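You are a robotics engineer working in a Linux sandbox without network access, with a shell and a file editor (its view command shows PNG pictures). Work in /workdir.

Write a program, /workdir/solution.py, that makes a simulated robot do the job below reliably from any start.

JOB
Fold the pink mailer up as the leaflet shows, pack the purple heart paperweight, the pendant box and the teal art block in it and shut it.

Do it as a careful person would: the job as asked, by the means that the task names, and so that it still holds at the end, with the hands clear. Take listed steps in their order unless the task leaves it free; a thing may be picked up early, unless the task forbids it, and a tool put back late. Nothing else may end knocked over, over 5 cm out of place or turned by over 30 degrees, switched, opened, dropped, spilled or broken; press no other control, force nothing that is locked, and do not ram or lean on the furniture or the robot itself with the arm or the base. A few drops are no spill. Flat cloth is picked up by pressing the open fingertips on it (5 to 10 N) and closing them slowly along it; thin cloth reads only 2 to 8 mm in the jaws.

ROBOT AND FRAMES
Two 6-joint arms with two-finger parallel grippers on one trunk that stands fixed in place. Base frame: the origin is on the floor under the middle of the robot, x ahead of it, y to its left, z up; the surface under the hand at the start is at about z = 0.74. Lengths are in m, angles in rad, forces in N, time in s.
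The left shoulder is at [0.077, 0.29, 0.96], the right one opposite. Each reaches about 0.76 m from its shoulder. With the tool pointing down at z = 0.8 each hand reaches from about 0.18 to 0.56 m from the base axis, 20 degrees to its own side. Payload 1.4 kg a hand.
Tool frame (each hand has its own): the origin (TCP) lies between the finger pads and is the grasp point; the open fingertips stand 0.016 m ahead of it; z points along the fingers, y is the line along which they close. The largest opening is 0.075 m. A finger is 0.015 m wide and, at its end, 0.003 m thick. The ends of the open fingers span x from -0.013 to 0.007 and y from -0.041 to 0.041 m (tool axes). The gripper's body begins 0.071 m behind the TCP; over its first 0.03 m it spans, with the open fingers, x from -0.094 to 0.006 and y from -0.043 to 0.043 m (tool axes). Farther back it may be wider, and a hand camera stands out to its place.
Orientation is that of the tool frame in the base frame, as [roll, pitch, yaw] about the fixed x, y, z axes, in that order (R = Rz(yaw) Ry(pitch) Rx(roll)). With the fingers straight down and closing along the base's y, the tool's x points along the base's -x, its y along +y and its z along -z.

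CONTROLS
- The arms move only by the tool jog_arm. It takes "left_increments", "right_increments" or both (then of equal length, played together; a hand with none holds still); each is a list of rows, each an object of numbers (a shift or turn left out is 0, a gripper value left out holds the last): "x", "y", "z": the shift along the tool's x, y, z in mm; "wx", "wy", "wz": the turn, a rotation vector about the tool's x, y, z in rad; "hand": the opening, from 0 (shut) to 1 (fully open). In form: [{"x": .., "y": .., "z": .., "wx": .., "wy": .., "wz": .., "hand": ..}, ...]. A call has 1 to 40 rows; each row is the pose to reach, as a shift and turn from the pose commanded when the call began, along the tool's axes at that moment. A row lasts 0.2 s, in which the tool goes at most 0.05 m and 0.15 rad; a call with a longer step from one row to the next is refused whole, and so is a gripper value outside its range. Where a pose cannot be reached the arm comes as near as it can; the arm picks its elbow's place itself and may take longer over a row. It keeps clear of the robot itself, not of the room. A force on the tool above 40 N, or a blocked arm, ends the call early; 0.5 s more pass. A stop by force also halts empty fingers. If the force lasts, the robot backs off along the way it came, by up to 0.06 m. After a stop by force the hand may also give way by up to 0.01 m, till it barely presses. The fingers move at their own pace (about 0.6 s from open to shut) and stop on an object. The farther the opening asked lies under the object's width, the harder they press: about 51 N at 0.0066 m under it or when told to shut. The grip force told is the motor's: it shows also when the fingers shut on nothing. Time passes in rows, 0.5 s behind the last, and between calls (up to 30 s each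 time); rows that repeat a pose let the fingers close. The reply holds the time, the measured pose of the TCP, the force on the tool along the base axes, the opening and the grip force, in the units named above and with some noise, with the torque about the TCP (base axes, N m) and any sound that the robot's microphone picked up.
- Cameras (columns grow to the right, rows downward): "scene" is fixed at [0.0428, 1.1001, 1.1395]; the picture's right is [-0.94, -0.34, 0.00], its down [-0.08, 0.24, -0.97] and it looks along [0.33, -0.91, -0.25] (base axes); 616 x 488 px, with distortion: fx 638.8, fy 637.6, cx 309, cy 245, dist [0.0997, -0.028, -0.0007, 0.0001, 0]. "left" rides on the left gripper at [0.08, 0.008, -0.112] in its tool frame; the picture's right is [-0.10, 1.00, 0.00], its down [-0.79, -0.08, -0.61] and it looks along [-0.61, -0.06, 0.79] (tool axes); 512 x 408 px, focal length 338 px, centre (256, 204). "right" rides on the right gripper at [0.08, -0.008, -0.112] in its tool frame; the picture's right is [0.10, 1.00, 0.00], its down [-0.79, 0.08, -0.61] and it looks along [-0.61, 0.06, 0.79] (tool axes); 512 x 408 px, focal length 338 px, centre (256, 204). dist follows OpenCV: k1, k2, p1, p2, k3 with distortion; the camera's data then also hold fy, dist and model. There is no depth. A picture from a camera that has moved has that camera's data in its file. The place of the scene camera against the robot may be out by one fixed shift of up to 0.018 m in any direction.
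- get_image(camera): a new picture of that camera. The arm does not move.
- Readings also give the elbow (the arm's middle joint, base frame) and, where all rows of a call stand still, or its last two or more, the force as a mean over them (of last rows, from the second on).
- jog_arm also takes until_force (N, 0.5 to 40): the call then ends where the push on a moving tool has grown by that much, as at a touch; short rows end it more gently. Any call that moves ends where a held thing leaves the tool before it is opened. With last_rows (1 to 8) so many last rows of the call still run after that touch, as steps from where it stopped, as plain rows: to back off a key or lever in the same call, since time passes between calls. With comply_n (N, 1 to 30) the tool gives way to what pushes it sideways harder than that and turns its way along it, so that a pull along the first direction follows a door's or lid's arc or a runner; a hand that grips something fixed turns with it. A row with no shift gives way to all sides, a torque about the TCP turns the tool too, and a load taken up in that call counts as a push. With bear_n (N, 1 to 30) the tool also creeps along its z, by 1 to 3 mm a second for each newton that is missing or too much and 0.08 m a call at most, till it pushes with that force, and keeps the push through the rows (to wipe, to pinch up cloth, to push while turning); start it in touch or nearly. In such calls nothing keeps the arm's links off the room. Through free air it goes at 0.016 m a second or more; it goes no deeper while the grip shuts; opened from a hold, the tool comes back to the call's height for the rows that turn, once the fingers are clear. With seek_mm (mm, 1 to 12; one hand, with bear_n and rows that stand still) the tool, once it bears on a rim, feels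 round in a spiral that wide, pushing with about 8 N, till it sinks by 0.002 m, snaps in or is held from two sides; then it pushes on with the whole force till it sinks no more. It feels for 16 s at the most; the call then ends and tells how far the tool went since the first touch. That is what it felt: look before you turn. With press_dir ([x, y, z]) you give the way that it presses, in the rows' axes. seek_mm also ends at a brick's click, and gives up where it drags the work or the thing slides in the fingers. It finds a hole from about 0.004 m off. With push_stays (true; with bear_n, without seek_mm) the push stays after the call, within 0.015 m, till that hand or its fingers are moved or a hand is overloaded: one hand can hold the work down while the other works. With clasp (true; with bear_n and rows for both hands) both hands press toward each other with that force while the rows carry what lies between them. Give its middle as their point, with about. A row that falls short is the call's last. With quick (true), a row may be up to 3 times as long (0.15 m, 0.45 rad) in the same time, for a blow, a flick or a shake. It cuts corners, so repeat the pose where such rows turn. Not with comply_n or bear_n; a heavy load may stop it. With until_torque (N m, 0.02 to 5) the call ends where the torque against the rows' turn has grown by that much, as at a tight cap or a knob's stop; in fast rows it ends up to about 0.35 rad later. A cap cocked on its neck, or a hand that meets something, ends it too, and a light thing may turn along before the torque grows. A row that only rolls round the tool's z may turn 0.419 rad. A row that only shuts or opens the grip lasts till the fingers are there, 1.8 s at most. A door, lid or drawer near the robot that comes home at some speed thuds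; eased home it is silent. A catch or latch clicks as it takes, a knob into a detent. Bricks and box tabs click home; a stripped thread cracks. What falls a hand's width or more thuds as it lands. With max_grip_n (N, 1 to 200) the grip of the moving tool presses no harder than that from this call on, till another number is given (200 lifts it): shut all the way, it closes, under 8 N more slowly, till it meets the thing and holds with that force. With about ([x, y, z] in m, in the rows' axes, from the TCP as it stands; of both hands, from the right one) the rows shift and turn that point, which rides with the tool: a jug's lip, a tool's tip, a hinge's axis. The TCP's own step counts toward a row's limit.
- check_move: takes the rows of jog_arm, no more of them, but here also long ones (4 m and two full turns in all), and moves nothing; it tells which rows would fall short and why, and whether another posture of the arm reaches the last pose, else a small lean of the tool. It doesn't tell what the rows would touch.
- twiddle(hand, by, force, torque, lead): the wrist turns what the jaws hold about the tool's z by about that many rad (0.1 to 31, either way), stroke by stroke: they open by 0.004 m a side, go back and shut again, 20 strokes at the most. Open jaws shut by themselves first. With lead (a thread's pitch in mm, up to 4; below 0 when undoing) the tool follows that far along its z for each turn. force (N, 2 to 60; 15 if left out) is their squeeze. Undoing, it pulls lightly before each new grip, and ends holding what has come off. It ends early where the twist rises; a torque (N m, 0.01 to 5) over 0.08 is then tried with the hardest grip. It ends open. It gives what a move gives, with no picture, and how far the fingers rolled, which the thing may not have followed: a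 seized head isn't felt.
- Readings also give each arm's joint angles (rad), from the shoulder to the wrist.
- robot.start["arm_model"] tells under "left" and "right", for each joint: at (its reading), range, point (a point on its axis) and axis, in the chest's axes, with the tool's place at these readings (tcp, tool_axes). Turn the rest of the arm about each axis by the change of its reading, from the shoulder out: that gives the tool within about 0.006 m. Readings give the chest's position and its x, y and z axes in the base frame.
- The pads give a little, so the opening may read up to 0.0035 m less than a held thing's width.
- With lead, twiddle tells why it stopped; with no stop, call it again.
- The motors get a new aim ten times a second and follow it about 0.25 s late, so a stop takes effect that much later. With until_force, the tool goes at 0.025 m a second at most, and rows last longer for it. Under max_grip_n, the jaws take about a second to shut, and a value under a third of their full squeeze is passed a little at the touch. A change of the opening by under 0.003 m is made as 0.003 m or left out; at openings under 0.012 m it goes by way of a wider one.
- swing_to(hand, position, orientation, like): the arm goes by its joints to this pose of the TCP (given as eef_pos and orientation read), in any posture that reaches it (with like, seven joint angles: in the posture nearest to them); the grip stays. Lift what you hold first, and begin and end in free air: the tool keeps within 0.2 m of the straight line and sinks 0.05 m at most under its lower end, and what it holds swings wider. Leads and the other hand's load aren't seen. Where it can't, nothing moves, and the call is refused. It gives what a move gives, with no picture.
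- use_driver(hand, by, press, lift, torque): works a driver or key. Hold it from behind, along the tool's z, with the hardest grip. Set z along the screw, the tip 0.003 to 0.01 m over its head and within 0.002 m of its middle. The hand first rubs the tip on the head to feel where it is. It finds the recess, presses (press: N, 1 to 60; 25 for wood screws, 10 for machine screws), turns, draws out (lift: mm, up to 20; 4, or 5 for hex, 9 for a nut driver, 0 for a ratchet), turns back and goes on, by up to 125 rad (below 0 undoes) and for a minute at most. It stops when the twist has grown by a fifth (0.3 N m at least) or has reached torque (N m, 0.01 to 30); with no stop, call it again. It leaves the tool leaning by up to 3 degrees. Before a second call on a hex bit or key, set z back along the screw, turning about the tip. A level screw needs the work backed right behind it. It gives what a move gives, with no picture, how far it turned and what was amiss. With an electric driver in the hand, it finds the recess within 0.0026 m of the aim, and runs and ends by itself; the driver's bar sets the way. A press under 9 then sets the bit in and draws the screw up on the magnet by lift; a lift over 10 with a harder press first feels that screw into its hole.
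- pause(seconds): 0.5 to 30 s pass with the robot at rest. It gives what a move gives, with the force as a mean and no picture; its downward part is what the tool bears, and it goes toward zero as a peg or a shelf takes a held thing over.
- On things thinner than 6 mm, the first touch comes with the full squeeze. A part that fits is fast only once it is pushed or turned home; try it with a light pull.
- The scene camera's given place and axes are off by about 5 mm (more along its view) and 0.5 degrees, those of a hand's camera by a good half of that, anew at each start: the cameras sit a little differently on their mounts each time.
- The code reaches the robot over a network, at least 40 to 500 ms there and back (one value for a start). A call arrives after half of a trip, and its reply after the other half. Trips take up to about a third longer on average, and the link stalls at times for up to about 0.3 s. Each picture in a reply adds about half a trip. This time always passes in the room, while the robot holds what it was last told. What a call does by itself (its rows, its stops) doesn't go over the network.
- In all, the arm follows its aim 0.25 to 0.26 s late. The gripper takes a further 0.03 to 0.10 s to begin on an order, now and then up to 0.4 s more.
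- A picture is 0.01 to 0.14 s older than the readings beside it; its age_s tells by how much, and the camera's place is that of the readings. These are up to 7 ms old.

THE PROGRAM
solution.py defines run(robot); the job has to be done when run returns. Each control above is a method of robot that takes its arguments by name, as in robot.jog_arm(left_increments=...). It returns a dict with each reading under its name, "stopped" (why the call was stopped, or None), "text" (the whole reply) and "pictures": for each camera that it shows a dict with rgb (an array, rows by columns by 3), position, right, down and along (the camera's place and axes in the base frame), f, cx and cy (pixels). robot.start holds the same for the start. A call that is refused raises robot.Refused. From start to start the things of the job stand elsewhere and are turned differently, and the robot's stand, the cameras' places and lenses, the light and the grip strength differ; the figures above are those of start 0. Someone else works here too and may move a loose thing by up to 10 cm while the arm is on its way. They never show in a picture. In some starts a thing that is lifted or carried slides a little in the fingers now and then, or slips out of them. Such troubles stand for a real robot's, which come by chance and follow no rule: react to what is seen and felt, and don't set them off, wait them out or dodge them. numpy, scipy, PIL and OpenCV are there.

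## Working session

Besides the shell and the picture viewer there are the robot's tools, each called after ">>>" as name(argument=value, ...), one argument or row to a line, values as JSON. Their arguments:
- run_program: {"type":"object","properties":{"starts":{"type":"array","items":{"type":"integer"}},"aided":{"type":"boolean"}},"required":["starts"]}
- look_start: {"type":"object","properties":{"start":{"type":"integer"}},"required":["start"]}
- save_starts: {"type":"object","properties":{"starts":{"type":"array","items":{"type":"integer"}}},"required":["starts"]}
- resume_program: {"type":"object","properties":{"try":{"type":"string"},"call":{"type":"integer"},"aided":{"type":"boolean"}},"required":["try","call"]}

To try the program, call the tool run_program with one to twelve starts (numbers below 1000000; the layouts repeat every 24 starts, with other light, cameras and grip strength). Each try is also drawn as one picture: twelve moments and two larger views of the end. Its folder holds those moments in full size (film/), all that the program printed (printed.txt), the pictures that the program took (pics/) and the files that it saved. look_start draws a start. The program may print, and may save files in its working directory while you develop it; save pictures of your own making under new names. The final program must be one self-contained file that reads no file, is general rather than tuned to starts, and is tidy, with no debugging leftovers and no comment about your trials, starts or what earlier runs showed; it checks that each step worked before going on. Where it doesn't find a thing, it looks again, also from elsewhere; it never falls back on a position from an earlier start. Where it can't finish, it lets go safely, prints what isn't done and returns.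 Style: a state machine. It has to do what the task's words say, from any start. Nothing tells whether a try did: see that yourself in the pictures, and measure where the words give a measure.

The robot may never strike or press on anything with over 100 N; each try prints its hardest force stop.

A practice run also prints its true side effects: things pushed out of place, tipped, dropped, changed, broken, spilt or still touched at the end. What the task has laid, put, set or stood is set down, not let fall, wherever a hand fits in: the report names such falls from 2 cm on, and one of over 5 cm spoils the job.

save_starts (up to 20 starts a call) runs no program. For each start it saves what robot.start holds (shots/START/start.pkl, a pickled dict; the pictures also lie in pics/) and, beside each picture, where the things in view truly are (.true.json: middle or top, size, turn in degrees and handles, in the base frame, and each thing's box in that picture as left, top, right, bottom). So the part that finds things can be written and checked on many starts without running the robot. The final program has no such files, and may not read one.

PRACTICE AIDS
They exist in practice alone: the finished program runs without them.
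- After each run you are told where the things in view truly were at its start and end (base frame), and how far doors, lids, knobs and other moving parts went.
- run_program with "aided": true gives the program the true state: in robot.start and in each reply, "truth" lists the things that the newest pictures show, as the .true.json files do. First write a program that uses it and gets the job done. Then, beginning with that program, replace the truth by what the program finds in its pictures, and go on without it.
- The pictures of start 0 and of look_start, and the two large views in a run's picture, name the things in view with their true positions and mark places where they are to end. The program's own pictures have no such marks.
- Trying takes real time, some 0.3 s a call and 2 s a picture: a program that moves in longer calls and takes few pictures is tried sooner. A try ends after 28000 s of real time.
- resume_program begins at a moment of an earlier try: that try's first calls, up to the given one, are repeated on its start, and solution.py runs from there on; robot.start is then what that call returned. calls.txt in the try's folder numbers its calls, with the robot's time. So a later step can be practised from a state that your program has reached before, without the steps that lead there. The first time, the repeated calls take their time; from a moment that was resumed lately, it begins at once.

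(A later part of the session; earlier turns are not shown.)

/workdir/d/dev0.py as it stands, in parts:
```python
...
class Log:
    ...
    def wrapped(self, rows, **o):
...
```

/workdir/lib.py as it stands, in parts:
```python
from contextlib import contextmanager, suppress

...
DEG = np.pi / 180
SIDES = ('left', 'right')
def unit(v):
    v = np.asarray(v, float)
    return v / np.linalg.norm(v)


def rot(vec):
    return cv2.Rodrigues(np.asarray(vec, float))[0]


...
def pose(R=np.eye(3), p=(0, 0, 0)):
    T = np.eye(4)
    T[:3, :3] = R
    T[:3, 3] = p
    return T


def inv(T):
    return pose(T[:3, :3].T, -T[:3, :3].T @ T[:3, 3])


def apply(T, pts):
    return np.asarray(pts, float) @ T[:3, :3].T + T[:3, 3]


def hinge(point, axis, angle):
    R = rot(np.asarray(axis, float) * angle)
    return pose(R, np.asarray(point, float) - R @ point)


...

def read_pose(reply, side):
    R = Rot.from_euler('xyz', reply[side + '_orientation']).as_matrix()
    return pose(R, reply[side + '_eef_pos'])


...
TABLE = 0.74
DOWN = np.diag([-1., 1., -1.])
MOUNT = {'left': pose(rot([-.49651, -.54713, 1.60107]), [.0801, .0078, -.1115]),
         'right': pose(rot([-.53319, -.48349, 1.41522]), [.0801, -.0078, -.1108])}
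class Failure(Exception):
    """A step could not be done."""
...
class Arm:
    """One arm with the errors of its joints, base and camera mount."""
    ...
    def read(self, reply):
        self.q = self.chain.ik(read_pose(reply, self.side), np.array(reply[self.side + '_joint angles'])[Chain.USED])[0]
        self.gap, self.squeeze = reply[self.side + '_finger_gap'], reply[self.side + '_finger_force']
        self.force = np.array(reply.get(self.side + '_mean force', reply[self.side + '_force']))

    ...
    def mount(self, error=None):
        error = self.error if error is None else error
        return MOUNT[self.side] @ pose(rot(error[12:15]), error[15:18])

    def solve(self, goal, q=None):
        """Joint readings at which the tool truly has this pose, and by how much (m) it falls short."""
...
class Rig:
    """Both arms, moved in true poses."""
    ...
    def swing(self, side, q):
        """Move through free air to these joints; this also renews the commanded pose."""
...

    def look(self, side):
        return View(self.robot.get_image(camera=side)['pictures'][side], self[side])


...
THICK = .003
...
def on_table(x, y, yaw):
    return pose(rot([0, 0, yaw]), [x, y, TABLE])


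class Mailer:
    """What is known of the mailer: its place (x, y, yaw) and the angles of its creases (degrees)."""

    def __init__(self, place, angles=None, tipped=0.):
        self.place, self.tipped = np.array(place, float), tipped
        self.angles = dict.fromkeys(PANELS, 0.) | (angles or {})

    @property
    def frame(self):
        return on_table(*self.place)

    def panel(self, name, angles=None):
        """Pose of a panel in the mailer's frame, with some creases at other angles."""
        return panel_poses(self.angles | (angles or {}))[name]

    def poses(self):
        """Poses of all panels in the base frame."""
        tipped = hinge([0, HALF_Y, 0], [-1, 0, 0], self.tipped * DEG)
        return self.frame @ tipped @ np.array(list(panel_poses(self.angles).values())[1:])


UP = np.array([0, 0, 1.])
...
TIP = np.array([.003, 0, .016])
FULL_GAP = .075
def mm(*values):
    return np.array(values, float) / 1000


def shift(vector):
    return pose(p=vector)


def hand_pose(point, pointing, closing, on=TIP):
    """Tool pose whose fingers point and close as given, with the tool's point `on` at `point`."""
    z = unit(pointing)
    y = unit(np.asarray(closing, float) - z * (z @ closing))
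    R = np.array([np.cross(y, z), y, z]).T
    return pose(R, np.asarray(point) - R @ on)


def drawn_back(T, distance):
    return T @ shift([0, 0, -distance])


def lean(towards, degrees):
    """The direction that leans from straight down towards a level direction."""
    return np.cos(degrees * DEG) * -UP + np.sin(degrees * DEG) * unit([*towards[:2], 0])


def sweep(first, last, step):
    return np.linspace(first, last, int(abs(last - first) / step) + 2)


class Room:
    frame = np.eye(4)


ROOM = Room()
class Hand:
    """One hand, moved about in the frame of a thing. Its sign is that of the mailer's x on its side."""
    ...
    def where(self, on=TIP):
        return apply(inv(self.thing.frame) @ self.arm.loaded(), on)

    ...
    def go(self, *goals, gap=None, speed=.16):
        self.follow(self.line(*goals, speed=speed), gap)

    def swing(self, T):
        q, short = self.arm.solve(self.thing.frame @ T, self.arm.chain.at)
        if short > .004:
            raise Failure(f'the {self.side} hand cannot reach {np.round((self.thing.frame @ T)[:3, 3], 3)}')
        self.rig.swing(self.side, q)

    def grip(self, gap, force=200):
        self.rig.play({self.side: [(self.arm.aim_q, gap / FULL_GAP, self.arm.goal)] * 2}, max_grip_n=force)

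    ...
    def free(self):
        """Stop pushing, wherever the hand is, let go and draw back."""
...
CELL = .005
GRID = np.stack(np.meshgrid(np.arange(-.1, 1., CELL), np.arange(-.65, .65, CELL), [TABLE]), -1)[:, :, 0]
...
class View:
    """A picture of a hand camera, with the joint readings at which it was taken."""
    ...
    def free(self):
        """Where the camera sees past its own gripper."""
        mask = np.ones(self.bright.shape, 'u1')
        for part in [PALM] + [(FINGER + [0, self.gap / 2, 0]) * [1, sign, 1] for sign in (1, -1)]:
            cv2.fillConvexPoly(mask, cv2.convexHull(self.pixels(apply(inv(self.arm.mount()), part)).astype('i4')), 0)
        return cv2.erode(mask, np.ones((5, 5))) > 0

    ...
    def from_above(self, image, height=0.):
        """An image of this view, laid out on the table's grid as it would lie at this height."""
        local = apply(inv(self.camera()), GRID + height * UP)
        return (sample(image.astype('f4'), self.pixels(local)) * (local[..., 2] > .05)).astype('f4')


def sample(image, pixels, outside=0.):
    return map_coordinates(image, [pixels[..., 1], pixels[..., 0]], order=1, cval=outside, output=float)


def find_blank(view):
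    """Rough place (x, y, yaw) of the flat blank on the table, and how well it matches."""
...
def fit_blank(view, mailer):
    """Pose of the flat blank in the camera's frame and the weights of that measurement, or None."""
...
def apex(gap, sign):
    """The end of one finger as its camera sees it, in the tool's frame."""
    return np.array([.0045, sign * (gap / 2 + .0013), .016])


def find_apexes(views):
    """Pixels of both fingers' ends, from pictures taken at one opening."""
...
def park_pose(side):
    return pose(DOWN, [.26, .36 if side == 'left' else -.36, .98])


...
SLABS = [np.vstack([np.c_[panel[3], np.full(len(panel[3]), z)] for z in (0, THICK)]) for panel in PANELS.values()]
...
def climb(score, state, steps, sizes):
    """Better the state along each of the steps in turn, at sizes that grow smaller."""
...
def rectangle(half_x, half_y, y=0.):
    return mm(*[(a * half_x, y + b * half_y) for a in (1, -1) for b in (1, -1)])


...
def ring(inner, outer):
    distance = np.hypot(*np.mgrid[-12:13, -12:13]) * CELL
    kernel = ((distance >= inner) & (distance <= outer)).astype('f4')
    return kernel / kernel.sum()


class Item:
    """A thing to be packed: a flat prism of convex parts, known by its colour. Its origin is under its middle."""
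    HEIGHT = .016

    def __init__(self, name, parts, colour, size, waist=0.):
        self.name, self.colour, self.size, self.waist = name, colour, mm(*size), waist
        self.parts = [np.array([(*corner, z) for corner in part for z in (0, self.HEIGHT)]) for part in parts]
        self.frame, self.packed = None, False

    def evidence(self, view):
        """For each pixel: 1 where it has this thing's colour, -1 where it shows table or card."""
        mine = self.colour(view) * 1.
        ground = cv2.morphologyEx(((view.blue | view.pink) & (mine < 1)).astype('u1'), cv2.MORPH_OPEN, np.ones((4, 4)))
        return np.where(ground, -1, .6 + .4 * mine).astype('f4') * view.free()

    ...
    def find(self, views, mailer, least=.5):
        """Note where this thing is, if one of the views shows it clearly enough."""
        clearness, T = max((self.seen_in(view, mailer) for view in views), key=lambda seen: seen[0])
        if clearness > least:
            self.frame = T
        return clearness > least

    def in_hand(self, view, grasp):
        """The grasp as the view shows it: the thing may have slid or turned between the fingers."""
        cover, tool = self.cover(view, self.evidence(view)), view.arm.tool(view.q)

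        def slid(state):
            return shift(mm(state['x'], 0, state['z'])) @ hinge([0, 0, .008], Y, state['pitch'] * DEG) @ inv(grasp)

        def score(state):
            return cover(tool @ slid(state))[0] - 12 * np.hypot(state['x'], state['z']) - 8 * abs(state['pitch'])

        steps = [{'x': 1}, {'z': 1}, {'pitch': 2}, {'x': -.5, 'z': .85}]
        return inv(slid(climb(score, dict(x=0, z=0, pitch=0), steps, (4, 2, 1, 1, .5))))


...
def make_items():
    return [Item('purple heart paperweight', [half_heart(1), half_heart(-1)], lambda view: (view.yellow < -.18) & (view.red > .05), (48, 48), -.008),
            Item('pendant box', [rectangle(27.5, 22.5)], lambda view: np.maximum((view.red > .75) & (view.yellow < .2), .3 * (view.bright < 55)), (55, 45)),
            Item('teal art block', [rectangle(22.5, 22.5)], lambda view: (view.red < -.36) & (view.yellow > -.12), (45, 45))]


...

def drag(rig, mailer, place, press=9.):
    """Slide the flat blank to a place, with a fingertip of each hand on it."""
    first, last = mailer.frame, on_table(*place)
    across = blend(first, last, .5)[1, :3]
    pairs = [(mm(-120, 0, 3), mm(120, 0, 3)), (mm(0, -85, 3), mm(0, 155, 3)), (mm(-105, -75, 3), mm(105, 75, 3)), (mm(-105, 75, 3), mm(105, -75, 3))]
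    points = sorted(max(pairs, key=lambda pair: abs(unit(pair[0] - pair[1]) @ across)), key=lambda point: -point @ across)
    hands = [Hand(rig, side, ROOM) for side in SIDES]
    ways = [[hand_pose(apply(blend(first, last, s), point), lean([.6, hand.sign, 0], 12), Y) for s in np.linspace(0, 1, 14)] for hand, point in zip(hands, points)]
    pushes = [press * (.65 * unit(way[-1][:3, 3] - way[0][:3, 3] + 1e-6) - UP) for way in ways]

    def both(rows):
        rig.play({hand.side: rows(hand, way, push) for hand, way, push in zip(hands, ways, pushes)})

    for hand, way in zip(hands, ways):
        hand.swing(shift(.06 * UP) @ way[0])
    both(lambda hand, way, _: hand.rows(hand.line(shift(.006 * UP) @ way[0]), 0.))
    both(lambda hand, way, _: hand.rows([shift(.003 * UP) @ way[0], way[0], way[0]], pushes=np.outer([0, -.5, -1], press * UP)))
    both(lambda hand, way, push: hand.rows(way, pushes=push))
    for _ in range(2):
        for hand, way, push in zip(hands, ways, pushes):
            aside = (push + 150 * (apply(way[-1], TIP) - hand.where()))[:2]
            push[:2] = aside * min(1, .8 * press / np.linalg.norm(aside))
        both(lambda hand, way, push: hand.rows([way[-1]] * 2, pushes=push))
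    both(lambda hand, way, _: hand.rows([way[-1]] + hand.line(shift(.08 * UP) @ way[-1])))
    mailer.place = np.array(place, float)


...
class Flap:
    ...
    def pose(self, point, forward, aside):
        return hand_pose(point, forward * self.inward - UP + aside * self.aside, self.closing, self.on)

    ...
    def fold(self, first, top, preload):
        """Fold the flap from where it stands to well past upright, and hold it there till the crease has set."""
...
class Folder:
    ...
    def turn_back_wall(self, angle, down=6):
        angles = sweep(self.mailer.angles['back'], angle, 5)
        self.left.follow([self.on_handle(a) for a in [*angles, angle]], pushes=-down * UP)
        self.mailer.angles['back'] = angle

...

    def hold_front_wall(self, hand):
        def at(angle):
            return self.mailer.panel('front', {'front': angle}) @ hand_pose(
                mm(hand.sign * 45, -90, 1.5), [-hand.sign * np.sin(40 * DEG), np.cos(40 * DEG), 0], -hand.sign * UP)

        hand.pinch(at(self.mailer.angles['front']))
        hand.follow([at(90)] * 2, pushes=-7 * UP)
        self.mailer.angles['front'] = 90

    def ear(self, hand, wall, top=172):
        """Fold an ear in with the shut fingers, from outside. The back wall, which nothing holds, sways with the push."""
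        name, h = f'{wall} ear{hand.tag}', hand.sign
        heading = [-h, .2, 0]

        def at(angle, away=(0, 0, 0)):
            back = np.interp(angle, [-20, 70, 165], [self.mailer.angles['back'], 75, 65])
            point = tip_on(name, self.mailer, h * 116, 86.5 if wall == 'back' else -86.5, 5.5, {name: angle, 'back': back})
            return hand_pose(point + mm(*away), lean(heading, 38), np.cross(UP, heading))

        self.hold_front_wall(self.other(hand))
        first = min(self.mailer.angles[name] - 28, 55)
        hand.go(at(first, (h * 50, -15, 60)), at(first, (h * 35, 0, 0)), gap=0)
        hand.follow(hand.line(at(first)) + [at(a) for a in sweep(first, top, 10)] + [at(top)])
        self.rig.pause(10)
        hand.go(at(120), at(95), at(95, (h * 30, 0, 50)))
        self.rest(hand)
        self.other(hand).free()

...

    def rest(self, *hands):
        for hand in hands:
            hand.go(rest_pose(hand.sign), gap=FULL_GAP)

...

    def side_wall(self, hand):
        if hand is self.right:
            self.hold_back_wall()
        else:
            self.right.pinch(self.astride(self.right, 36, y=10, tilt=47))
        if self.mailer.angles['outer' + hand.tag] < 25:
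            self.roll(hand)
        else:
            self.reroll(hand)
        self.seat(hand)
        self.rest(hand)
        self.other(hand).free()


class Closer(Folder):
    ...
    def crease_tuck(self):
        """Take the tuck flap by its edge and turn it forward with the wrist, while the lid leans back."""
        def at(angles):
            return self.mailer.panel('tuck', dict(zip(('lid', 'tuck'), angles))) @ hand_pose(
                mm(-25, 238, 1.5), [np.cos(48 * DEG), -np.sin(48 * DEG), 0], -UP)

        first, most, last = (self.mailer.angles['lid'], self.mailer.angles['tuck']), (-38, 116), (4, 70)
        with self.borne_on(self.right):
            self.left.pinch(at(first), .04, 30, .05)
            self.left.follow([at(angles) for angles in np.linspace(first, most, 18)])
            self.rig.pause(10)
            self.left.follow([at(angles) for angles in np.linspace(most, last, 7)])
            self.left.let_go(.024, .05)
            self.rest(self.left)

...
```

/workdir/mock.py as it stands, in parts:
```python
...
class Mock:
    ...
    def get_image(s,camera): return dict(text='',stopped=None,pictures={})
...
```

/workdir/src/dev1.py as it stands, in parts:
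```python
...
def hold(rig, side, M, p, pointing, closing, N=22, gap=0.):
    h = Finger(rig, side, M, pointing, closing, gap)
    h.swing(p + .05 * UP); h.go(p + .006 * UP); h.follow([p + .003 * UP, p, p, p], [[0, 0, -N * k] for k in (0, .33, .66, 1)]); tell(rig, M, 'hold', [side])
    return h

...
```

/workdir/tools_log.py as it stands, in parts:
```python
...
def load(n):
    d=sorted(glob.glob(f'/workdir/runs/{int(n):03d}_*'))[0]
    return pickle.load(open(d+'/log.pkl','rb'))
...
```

```bash
cd /workdir && ./py - <<'E'
p='/workdir/s/items.py'; s=open(p).read()
s=s.replace("        return np.where(ground, -1, .6 + .4 * mine).astype('f4') * view.free()","        return cv2.GaussianBlur(np.where(ground, -1, .7 + .3 * mine).astype('f4'), (0, 0), 1.5) * view.free()")
s=s.replace('''    def evidence(self, view):''','''    def grasps(self, tilts):
        """The ways to take it across two opposite sides, in its own frame."""
        for heading in (X, Y, -X, -Y):
            closing = np.cross(UP, heading)
            for tilt in tilts:
                point = self.waist * np.abs(heading) + .002 * heading + .004 * UP
                yield Grasp(hand_pose(point, lean(heading, tilt), closing), np.abs(closing[:2]) @ self.size, heading, tilt)

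    def evidence(self, view):''')
s=s.replace('''class Item:''','''Grasp = namedtuple('Grasp', 'pose width heading tilt')
Slot = namedtuple('Slot', 'x y tilt slide')


class Item:''')
s=s.replace("colour, size, waist=0.):","colour, size, slot, waist=0.):").replace("self.size, self.waist = name, colour, mm(*size), waist","self.size, self.slot, self.waist = name, colour, mm(*size), slot, waist")
s=s.replace("(48, 48), -.008)","(48, 48), Slot(-32, -16, 24, 0), -.008)").replace("(55, 45))","(55, 45), Slot(23, 23, 45, 5))").replace("(45, 45))]","(45, 45), Slot(27, -22.5, 24, 6))]")
s=s.replace("def in_hand(self, view, grasp):","def in_hand(self, view, grasp):").replace("""            return shift(mm(state['x'], 0, state['z'])) @ hinge([0, 0, .008], Y, state['pitch'] * DEG) @ inv(grasp)""","""            return shift(mm(state['x'], 0, state['z'])) @ hinge(TIP, Y, state['pitch'] * DEG) @ inv(grasp.pose)""")
s=s.replace('''"""The grasp as the view shows it: the thing may have slid or turned between the fingers."""''','''"""Its pose in the tool's frame as the view shows it: it may have slid or turned between the fingers."""''')
s=s.replace("return inv(slid(climb(score, dict(x=0, z=0, pitch=0), steps, (4, 2, 1, 1, .5))))","return slid(climb(score, dict(x=0, z=0, pitch=0), steps, (4, 2, 1, 1, .5)))")
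open(p,'w').write(s)
p='/workdir/s/kin.py'; s=open(p).read()
s=s.replace("from contextlib","from collections import Counter, namedtuple\nfrom contextlib")
s=s.replace('''def read_pose(''','''def wrapped(angle):
    return (angle + np.pi) % (2 * np.pi) - np.pi


def bearing(direction):
    return np.arctan2(direction[1], direction[0])


def read_pose(''')
open(p,'w').write(s)
p='/workdir/s/card.py'; s=open(p).read()
s=s.replace('''class Mailer:''','''def place_of(T):
    return np.array([T[0, 3], T[1, 3], bearing(T[:3, 0])])


WORK_PLACE = np.array([.412, 0, -90 * DEG])


class Mailer:''')
s=s.replace('''    def panel(self, name''','''    @property
    def astray(self):
        """The shift and turn that would bring it to the work place."""
        x, y, yaw = WORK_PLACE - self.place
        return np.array([x, y, wrapped(yaw)])

    def panel(self, name''')
open(p,'w').write(s)
p='/workdir/s/hand.py'; s=open(p).read()
s=s.replace('''class Room:''','''def park_pose(sign):
    return pose(DOWN, [.26, -sign * .36, .98])


def rest_pose(sign):
    """Where a hand waits and looks at the work place."""
    heading = unit([-sign, .8, 0])
    return on_table(*WORK_PLACE) @ hand_pose(mm(sign * 165, -70, 215), lean(heading, 10), np.cross(UP, heading))


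class Room:''')
s=s.replace('''    def swing(self, T):
        q, short = self.arm.solve(self.thing.frame @ T, self.arm.chain.at)
        if short > .004:
            raise Failure(f'the {self.side} hand cannot reach {np.round((self.thing.frame @ T)[:3, 3], 3)}')
        self.rig.swing(self.side, q)
''','''    def swing(self, T, slack=.004):
        """Go through free air to this pose, or to within `slack` of it."""
        q, short = self.arm.solve(self.thing.frame @ T, self.arm.chain.at)
        if short > slack:
            raise Failure(f'the {self.side} hand cannot reach {np.round((self.thing.frame @ T)[:3, 3], 3)}')
        if np.abs(q - self.arm.aim_q).max() > .005:
            self.rig.swing(self.side, np.clip(q, *(self.arm.chain.range + [.02, -.02]).T))

    def park(self):
        self.swing(inv(self.thing.frame) @ park_pose(self.sign))

    def rest(self):
        self.go(inv(self.thing.frame) @ rest_pose(self.sign), gap=FULL_GAP)

    def look(self):
        return View(self.rig.robot.get_image(camera=self.side)['pictures'][self.side], self.arm)
''')
open(p,'w').write(s)
p='/workdir/s/arm.py'; s=open(p).read()
s=s[:s.index("\n    def look(self, side):")]
open(p,'w').write(s)
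p='/workdir/s/fold.py'; s=open(p).read()
s=s.replace("self.rest(hand)","hand.rest()")
a=s.index("    def rest(self, *hands):"); b=s.index("    def side_wall(")
s=s[:a]+s[b:]
s=s.replace('''    def ear(self, hand, wall''','''    def carry_home(self):
        """Take the mailer by its front wall and slide it back to the work place."""
        hand = self.left if self.mailer.place[1] > 0 else self.right
        self.hold_front_wall(hand, 0)
        hand.go(inv(self.mailer.frame) @ on_table(*WORK_PLACE) @ hand.goal, speed=.05)
        hand.free()
        self.mailer.place = WORK_PLACE.copy()

    def ear(self, hand, wall''').replace("def hold_front_wall(self, hand):","def hold_front_wall(self, hand, down=7):").replace("pushes=-7 * UP)\n        self.mailer.angles['front']","pushes=-down * UP)\n        self.mailer.angles['front']")
open(p,'w').write(s)
p='/workdir/s/lid.py'; s=open(p).read()
s=s.replace("self.rest(self.left)","self.left.rest()").replace("self.rest(hand)","hand.rest()")
open(p,'w').write(s)
p='/workdir/s/rest.py'; s=open(p).read()
s=s[s.index("\n\ndef drag("):]
s=s.replace('''def drag(rig, mailer, place, press=9.):
    """Slide the flat blank to a place, with a fingertip of each hand on it."""
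''','''def drag(rig, mailer, press=9.):
    """Slide the flat blank towards the work place, with a fingertip of each hand on it."""
    place = mailer.place + mailer.astray / np.ceil(abs(mailer.astray[2]) / (50 * DEG) + 1e-9)
''').replace("mailer.place = np.array(place, float)","mailer.place = place")
open(p,'w').write(s)
E
cat > s/calib.py <<'E'


Sighting = namedtuple('Sighting', 'view pose weights')
# Camera places about the work place (ahead, to the arm's own side, up) and where the picture's down points.
STATIONS = ((-.19, .04, .37, 0), (-.18, .0, .26, 0), (-.2, .16, .28, -.6), (-.05, .2, .27, -1.5), (-.1, .1, .36, -1.), (-.16, -.1, .3, .5),
            (-.06, -.12, .3, 1.3), (-.12, .05, .3, 1.), (.0, .1, .3, -1.7), (-.24, .05, .22, .0), (-.1, .0, .34, -.2))


def viewing_pose(side, place, target, heading):
    """Tool pose that puts the camera at place, looking at target, with the picture's down towards heading."""
    along = unit(np.asarray(target) - place)
    down = np.array([np.cos(heading), np.sin(heading), 0])
    down = unit(down - along * (down @ along))
    return pose(np.array([np.cross(down, along), down, along]).T, place) @ inv(MOUNT[side])


class Survey:
    """Finds the flat blank, and uses it as a target to calibrate both arms and their cameras."""

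    def __init__(self, rig):
        self.rig, self.place, self.sightings, self.apexes = rig, None, [], []

    def misfit(self, sighting, place, error):
        E = inv(sighting.view.camera(error)) @ on_table(*place) @ inv(sighting.pose)
        return sighting.weights @ np.r_[cv2.Rodrigues(E[:3, :3])[0].ravel(), E[:3, 3]]

    def adjust(self):
        """Fit both arms' errors and the blank's place to all sightings."""
        def residuals(x):
            errors, parts = dict(zip(SIDES, x[3:].reshape(2, -1) * Arm.SPREAD)), [x[3:]]
            for sighting in self.sightings:
                e = self.misfit(sighting, self.place + x[:3] * .01, errors[sighting.view.arm.side])
                parts.append(e / (1 + e @ e / 30) ** .25)
            for view, pixels in self.apexes:
                tips = apply(inv(view.arm.mount(errors[view.arm.side])), [apex(view.gap, 1), apex(view.gap, -1)])
                e = (view.pixels(tips) - pixels).ravel() / .4
                parts.append(e / (1 + e @ e / 100) ** .25)
            return np.concatenate(parts)

        x = least_squares(residuals, np.concatenate([np.zeros(3)] + [self.rig[side].error / Arm.SPREAD for side in SIDES]), max_nfev=10).x
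        self.place = self.place + x[:3] * .01
        for side, error in zip(SIDES, x[3:].reshape(2, -1)):
            self.rig[side].error = error * Arm.SPREAD

    def sight(self, hand):
        """Take a picture and measure the blank in it."""
        view = hand.look()
        known = sum(sighting.view.arm is hand.arm for sighting in self.sightings)
        seen = known and fit_blank(view, on_table(*self.place))
        if not seen:
            rough, score = find_blank(view)
            seen = score > .25 and fit_blank(view, on_table(*rough))
        if seen:
            self.sightings.append(Sighting(view, *seen))
            if self.place is None:
                self.place = place_of(view.camera() @ seen[0])
            if known in (0, 3):
                self.adjust()
        return view

    def tour(self, hand):
        views, middle = [], apply(on_table(*WORK_PLACE), [0, .02, 0])
        for ahead, aside, up, heading in STATIONS:
            target = middle + .05 * X if self.place is None else (middle + apply(on_table(*self.place), [0, .04, 0])) / 2 + .04 * X
            with suppress(Failure):
                hand.swing(viewing_pose(hand.side, middle + [ahead, -hand.sign * aside, up], target, -hand.sign * heading), .03)
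                views.append(self.sight(hand))
        if sum(sighting.view.arm is hand.arm for sighting in self.sightings) < 5:
            raise Failure(f'the {hand.side} camera does not find the flat mailer')
        self.apexes.append((views[0], find_apexes(views)))
        hand.park()

    def run(self):
        """The blank's place. Sightings that disagree mean that it was moved meanwhile."""
        hands = [Hand(self.rig, side, ROOM) for side in SIDES]
        for hand in hands:
            hand.arm.error = np.zeros(18)
            hand.park()
        for hand in hands:
            self.tour(hand)
        for hand in hands:
            hand.swing(rest_pose(hand.sign))
            self.sight(hand)
        self.adjust()
        self.misfits = [np.linalg.norm(self.misfit(sighting, self.place, None)) for sighting in self.sightings]
        if np.percentile(self.misfits, 80) > 10 or max(self.misfits[-2:]) > 20:
            raise Failure('the views of the mailer do not agree')
        return self.place
E
cat > s/pack.py <<'E'


# Balls (x, y, z, radius) that stand for the open gripper and its camera.
BODY = mm(*[(x, sign * y, z, r) for x, y, z, r in ((0, 40, 11, 6), (-15, 48, -15, 20), (-25, 52, -55, 28), (-70, 52, -60, 26)) for sign in (1, -1)],
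          (40, 0, -112, 10), (88, 0, -116, 20), (-44, 0, -120, 35))
# From where a hand looks over the table: ahead, to its own side, the bearing of its camera and its lean.
OUTLOOKS = ((.27, .22, 0, 0), (.42, .17, 0, 14), (.3, .33, 20, 4), (.3, .03, 0, 4))
Move = namedtuple('Move', 'hand grasp goal')


def paint(image, points):
    """Mark the hull of these points on the table's grid."""
    cells = np.round((np.asarray(points)[:, :2] - GRID[0, 0, :2]) / CELL).astype('i4')
    cv2.fillConvexPoly(image, cv2.convexHull(cells), 1)


def room_beside(marked):
    """How far each cell of the table's grid is from the marked ones."""
    return cv2.distanceTransform((marked == 0).astype('u1'), cv2.DIST_L2, 5) * CELL


class Packer:
    """Finds the things to be packed, moves them out of the way of the folding, and puts them into the mailer."""

    def __init__(self, rig, mailer, items):
        self.rig, self.mailer, self.items = rig, mailer, items
        self.hands = [Hand(rig, side, ROOM) for side in SIDES]
        self.table = np.zeros(GRID.shape[:2], 'f4')

    def search(self):
        """Look over the whole table for the things, and note where it is bare."""
        views = []
        for hand in self.hands:
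            hand.park()
        for hand in self.hands:
            for ahead, aside, turn, tilt in OUTLOOKS:
                heading = rot(-hand.sign * turn * DEG * UP) @ X
                hand.swing(hand_pose([ahead, -hand.sign * aside, TABLE + .26], lean(heading, tilt), np.cross(UP, heading)))
                views.append(hand.look())
            hand.park()
        self.table += sum(view.from_above((view.blue - .5) * (view.free() & ~view.pink)) for view in views)
        for item in self.items:
            if not item.packed:
                item.find(views, self.mailer, .4)

    def work_room(self):
        """How far each cell of the table is from where the blank and the hands will sweep."""
        swept = np.zeros(self.table.shape, 'u1')
        for share in np.linspace(0, 1, 16):
            for slab in SLABS:
                paint(swept, apply(on_table(*(self.mailer.place + share * self.mailer.astray)), slab))
        paint(swept, apply(on_table(*WORK_PLACE), [(*corner, 0) for corner in rectangle(290, 45, -10)]))
        return room_beside(swept)

    def in_the_way(self, item):
        return sample(self.work_room(), (item.frame[:2, 3] - GRID[0, 0, :2])[None] / CELL, 1.)[0] < .048

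    def clearance(self, item, T):
        """How far the open gripper at T stays from the mailer and the other things."""
        solids = [(frame, slab, THICK) for frame, slab in zip(self.mailer.poses(), SLABS)]
        solids += [(other.frame, np.vstack(other.parts), Item.HEIGHT) for other in self.items if other is not item and other.frame is not None]
        least = np.inf
        for frame, corners, height in solids:
            outline = cv2.convexHull(corners[:, :2].astype('f4'))
            for (x, y, z), radius in zip(apply(inv(frame) @ T, BODY[:, :3]), BODY[:, 3]):
                least = min(least, np.hypot(min(cv2.pointPolygonTest(outline, (x, y), True), 0), max(z - height, -z, 0)) - radius)
        return least

    def strain(self, hand, item, frame, grasp):
        """How awkward this grasp is with the thing at that pose: 0 at best, infinite if it cannot be done."""
        T = frame @ grasp.pose
        camera = apply(T, BODY[-2, :3])
        outward = bearing(T[:3, 3] - hand.arm.chain.point[0])
        if abs(wrapped(bearing(frame[:3, :3] @ grasp.heading) - outward)) > 75 * DEG or camera[0] < .21 and camera[2] < TABLE + .09:
            return np.inf
        q, short = hand.arm.solve(T, hand.arm.chain.at)
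        margin = np.abs(q[:, None] - hand.arm.chain.range).min() / DEG
        clearance = self.clearance(item, T)
        if short > .001 or margin < 6 or clearance < -.005:
            return np.inf
        return max(0, 1 - margin / 30) + max(0, 1 - clearance / .015) + abs(grasp.tilt - 24) / 40

    def packing_move(self, item, frame):
        """The best move that takes the thing from this pose to its slot in the mailer, or None."""
        slot, moves = item.slot, []
        hand = self.hands[int(apply(inv(self.mailer.frame), frame[:3, 3])[0] > 0)]
        for grasp in item.grasps([slot.tilt]):
            if grasp.width == item.size.max():
                goal = self.mailer.frame @ pose(rot(UP * (90 * DEG - bearing(grasp.heading))), mm(slot.x, slot.y, 3))
                moves.append((self.strain(hand, item, frame, grasp), Move(hand, grasp, goal)))
        strain, move = min(moves, key=lambda entry: entry[0])
        return move if strain < np.inf else None

    def bare_spots(self, item):
        """Places on the table where the thing is out of the way, the handiest first."""
        bare = cv2.morphologyEx((self.table > 0).astype('u1'), cv2.MORPH_CLOSE, (ring(0, .06) > 0).astype('u1'))
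        others = np.zeros_like(bare)
        for other in self.items:
            if other is not item and other.frame is not None and not other.packed:
                paint(others, apply(other.frame, np.vstack(other.parts)))
        room = np.min([self.work_room() - .058, room_beside(1 - bare) - .045, room_beside(others) - .056], 0)[::3, ::3]
        spots = GRID[::3, ::3][room > 0]
        away = np.hypot(spots[:, 0] - .08, np.abs(spots[:, 1]) - .29)
        handy = .55 if item.slot.tilt > 30 else .36
        return spots[np.argsort(np.abs(away - handy) + .3 * np.abs(spots[:, 1] - item.frame[1, 3]) - 3 * np.minimum(room[room > 0], .012))]

    def clearing_move(self, item):
        """A move that takes the thing to a bare spot from which it can be packed, or None."""
        holds = [(self.strain(hand, item, item.frame, grasp), hand, grasp) for hand in self.hands for grasp in item.grasps([24, 12, 35, 45])]
        holds = sorted((hold for hold in holds if hold[0] < np.inf), key=lambda hold: hold[0])[:3]
        for spot in self.bare_spots(item)[:40]:
            for _, hand, grasp in holds:
                for turn in (0, 25, -25, 50, -50):
                    outward = bearing(spot - hand.arm.chain.point[0])
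                    goal = on_table(*spot[:2], outward + turn * DEG - bearing(grasp.heading))
                    if self.strain(hand, item, goal, grasp) < 2 and self.packing_move(item, goal):
                        return Move(hand, grasp, goal)
        return None

    def reach_for(self, item, plan):
        """Bring a hand up to the thing, and plan anew for as long as it is not where it was thought to be."""
        for _ in range(3):
            move, expected = plan(), item.frame
            if move is None:
                raise Failure(f'no way to move the {item.name}')
            ready = drawn_back(expected @ move.grasp.pose, .07)
            for hand in self.hands:
                hand.park()
            move.hand.swing(shift(.08 * UP) @ ready, .02)
            move.hand.go(ready, gap=FULL_GAP)
            if not item.find([move.hand.look()], self.mailer):
                item.frame = None
                raise Failure(f'the {item.name} is not where it was')
            if np.linalg.norm(item.frame[:3, 3] - expected[:3, 3]) < .015:
                turns = [abs(wrapped(bearing(item.frame[:3, :3] @ grasp.heading) - bearing(expected[:3, :3] @ move.grasp.heading))) if
                         grasp.width == move.grasp.width else np.inf for grasp in item.grasps([move.grasp.tilt])]
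                grasp = list(item.grasps([move.grasp.tilt]))[np.argmin(turns)]
                if min(turns) < 15 * DEG:
                    return Move(move.hand, grasp, move.goal @ pose(rot(UP * (bearing(move.grasp.heading) - bearing(grasp.heading)))))
            move.hand.go(shift(.08 * UP) @ move.hand.goal)
        raise Failure(f'the {item.name} does not stay in its place')

    def carry(self, item, move, way, slide=0.):
        """Pick the thing up, take it through the poses of the way and set it down at the move's goal."""
        hand, grasp, start = move.hand, move.grasp, item.frame @ move.grasp.pose
        way = [shift(.024 * UP) @ start] + [T @ grasp.pose for T in way]
        hand.go(drawn_back(start, .04), start, speed=.08)
        hand.grip(0, 45)
        item.frame = None
        if abs(hand.arm.gap - grasp.width) > .006:
            self.release(hand, FULL_GAP)
            raise Failure(f'the fingers did not close on the {item.name}')
        try:
            hand.go(*way, speed=.12)
            held = item.in_hand(hand.look(), grasp)
            T = move.goal @ grasp.pose
            middle, lowest = apply(T @ held, [0, 0, .008]), apply(T @ held, np.vstack(item.parts))[:, 2].min()
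            T = shift(move.goal[:3, 3] - [*middle[:2], lowest]) @ T
            ahead = slide * (move.goal[:3, :3] @ grasp.heading)
            hand.go(shift(.022 * UP) @ T, speed=.08)
            hand.go(shift(.002 * UP) @ T, shift(.002 * UP + ahead) @ T, shift(-.001 * UP + ahead) @ T, speed=.03)
        except Slipped:
            raise
        except Failure:
            hand.go(*way[::-1], start, speed=.1)
            self.release(hand, FULL_GAP)
            raise
        self.release(hand, grasp.width + .007)
        item.frame = shift(ahead) @ move.goal

    def release(self, hand, gap):
        hand.grip(gap)
        hand.go(drawn_back(hand.goal, .03), speed=.06)
        hand.go(drawn_back(hand.goal, .08))

    def set_aside(self, item):
        move = self.reach_for(item, lambda: self.clearing_move(item))
        upright = self.mailer.angles['front'] > 20 and item.frame[1, 3] * move.goal[1, 3] < .02
        self.carry(item, move, self.way_round(item, move, move.goal) * upright + [shift(.024 * UP) @ move.goal])
        move.hand.go(shift(.06 * UP) @ move.hand.goal)
        move.hand.park()

    def way_round(self, item, move, end):
        """Poses of the thing on its way before the upright lid and over the walls."""
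        local, first = inv(self.mailer.frame) @ end, apply(inv(self.mailer.frame), item.frame[:3, 3])
        return [self.mailer.frame @ pose(local[:3, :3], point) for point in (
            [first[0], first[1], .05], [first[0], -.035, .074], [local[0, 3], -.035, .074])]

    def pack(self, item):
        if self.packing_move(item, item.frame) is None:
            self.set_aside(item)
        move = self.reach_for(item, lambda: self.packing_move(item, item.frame))
        inward = self.mailer.frame[:3, :3] @ mm(0, np.clip(item.slot.y, -17, 10) - item.slot.y, 71)
        self.carry(item, move, self.way_round(item, move, move.goal) + [shift(inward) @ move.goal], item.slot.slide / 1000)
E
./py mk.py lib; cat > tmp/p1.py <<'E'
from lib import *
import pickle,json,time,sys
from multiprocessing import Pool
cv2.setNumThreads(1)
def setup(k):
    class R: pass
    R.start=pickle.load(open(f'/workdir/shots/{k}/start.pkl','rb')); T={}
    for c in ('scene','left','right'):
        for t in json.load(open(f'/workdir/shots/{k}/pics/000_{c}.true.json'))['things']: T.setdefault(t['name'],t)
    rig=Rig(R); m=T['pink mailer']; M=Mailer([*m['centre'][:2],m['yaw']*DEG]); I=make_items()
    for it,o in zip(I,(45,90,0)): t=T[it.name]; it.frame=on_table(*t['centre'][:2],(t['yaw']+o)*DEG)
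    P=Packer(rig,M,I); P.table[:]=1.*((GRID[...,0]>.28)&(GRID[...,0]<.8)&(GRID[...,1]<.30)&~((GRID[...,0]>.5)&(GRID[...,1]<-.17)))
    return P
def one(k):
    P=setup(k); s=f'{k:2d}'; t0=time.time()
    for it in P.items:
        if not P.in_the_way(it): s+=f' | {it.name[:4]} stays {"ok" if P.packing_move(it,it.frame) else "later"}'; continue
        m=P.clearing_move(it)
        if m is None: s+=f' | {it.name[:4]} NONE spots={len(P.bare_spots(it))} best={min(P.strain(h,it,it.frame,g) for h in P.hands for g in it.grasps([24,12,35,45])):.1f}'; continue
        s+=f' | {it.name[:4]} {m.hand.side[0]} t{m.grasp.tilt} s{P.strain(m.hand,it,it.frame,m.grasp):.1f} >{m.goal[0,3]:.2f},{m.goal[1,3]:.2f} h{bearing(m.goal[:3,:3]@m.grasp.heading)/DEG:.0f}'; it.frame=m.goal
    return s+f' {time.time()-t0:.1f}s'
if __name__=='__main__':
  with Pool(2) as p:
    for s in p.imap(one,range(24)): print(s)
E
time ./py tmp/p1.py
```

```text
 0 | purp l t24 s0.0 >0.52,0.25 h-6 | pend stays later | teal stays ok 0.2s
 1 | purp l t24 s0.0 >0.53,0.25 h-6 | pend l t24 s0.0 >0.62,0.19 h14 | teal r t24 s0.0 >0.43,-0.36 h-10 0.8s
 2 | purp l t24 s0.0 >0.52,0.25 h-6 | pend l t24 s0.0 >0.62,0.19 h14 | teal r t24 s0.0 >0.43,-0.36 h-10 0.6s
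 3 | purp l t24 s0.9 >0.58,0.24 h-7 | pend l t35 s0.3 >0.67,0.24 h-6 | teal r t24 s0.0 >0.43,-0.36 h-10 1.0s
 4 | purp l t24 s0.0 >0.53,0.22 h-10 | pend stays ok | teal r t24 s0.5 >0.43,-0.36 h-10 0.4s
 5 | purp l t24 s0.5 >0.52,0.25 h-6 | pend l t24 s0.0 >0.62,0.19 h14 | teal r t24 s0.0 >0.43,-0.36 h-10 0.6s
 6 | purp stays ok | pend stays later | teal stays ok 0.0s
 7 | purp l t24 s0.0 >0.61,0.24 h-7 | pend stays ok | teal r t24 s0.2 >0.43,-0.36 h-10 0.3s
 8 | purp l t24 s0.0 >0.53,0.24 h-8 | pend l t45 s0.6 >0.62,0.19 h14 | teal stays ok 0.6s
 9 | purp l t24 s0.0 >0.52,0.25 h-6 | pend stays ok | teal r t24 s0.0 >0.43,-0.36 h-10 0.5s
10 | purp l t24 s0.0 >0.65,0.19 h-11 | pend stays later | teal stays ok 12.0s
11 | purp l t24 s0.0 >0.61,0.24 h-7 | pend l t35 s0.3 >0.67,0.16 h-13 | teal r t24 s0.0 >0.43,-0.36 h-10 4.9s
12 | purp l t24 s0.7 >0.53,0.22 h-10 | pend l t24 s0.0 >0.62,0.19 h14 | teal stays ok 0.3s
13 | purp l t24 s0.0 >0.53,0.21 h-11 | pend stays ok | teal stays ok 0.1s
14 | purp NONE spots=191 best=0.0 | pend l t45 s0.5 >0.70,0.15 h-14 | teal stays later 20.3s
15 | purp stays ok | pend l t35 s0.3 >0.68,0.24 h-6 | teal stays ok 0.5s
16 | purp stays ok | pend l t35 s0.3 >0.62,0.19 h-11 | teal stays ok 0.3s
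17 | purp l t24 s0.0 >0.59,0.24 h-7 | pend stays later | teal r t24 s0.0 >0.43,-0.36 h-10 0.3s
18 | purp l t24 s0.0 >0.52,0.25 h-6 | pend stays ok | teal r t24 s0.0 >0.43,-0.36 h-10 0.5s
19 | purp stays ok | pend l t24 s0.0 >0.62,0.19 h-11 | teal stays ok 0.1s
20 | purp stays later | pend l t24 s0.0 >0.61,0.22 h17 | teal stays ok 0.3s
21 | purp l t24 s0.1 >0.53,0.24 h-8 | pend l t24 s0.0 >0.62,0.19 h14 | teal stays ok 0.4s
22 | purp stays ok | pend l t24 s0.0 >0.62,0.24 h18 | teal r t24 s0.0 >0.43,-0.36 h-10 0.4s
23 | purp l t24 s0.0 >0.53,0.22 h-10 | pend l t24 s0.0 >0.62,0.19 h14 | teal stays ok 0.4s
real	0m29.828s
user	0m47.044s
sys	0m0.417s
```

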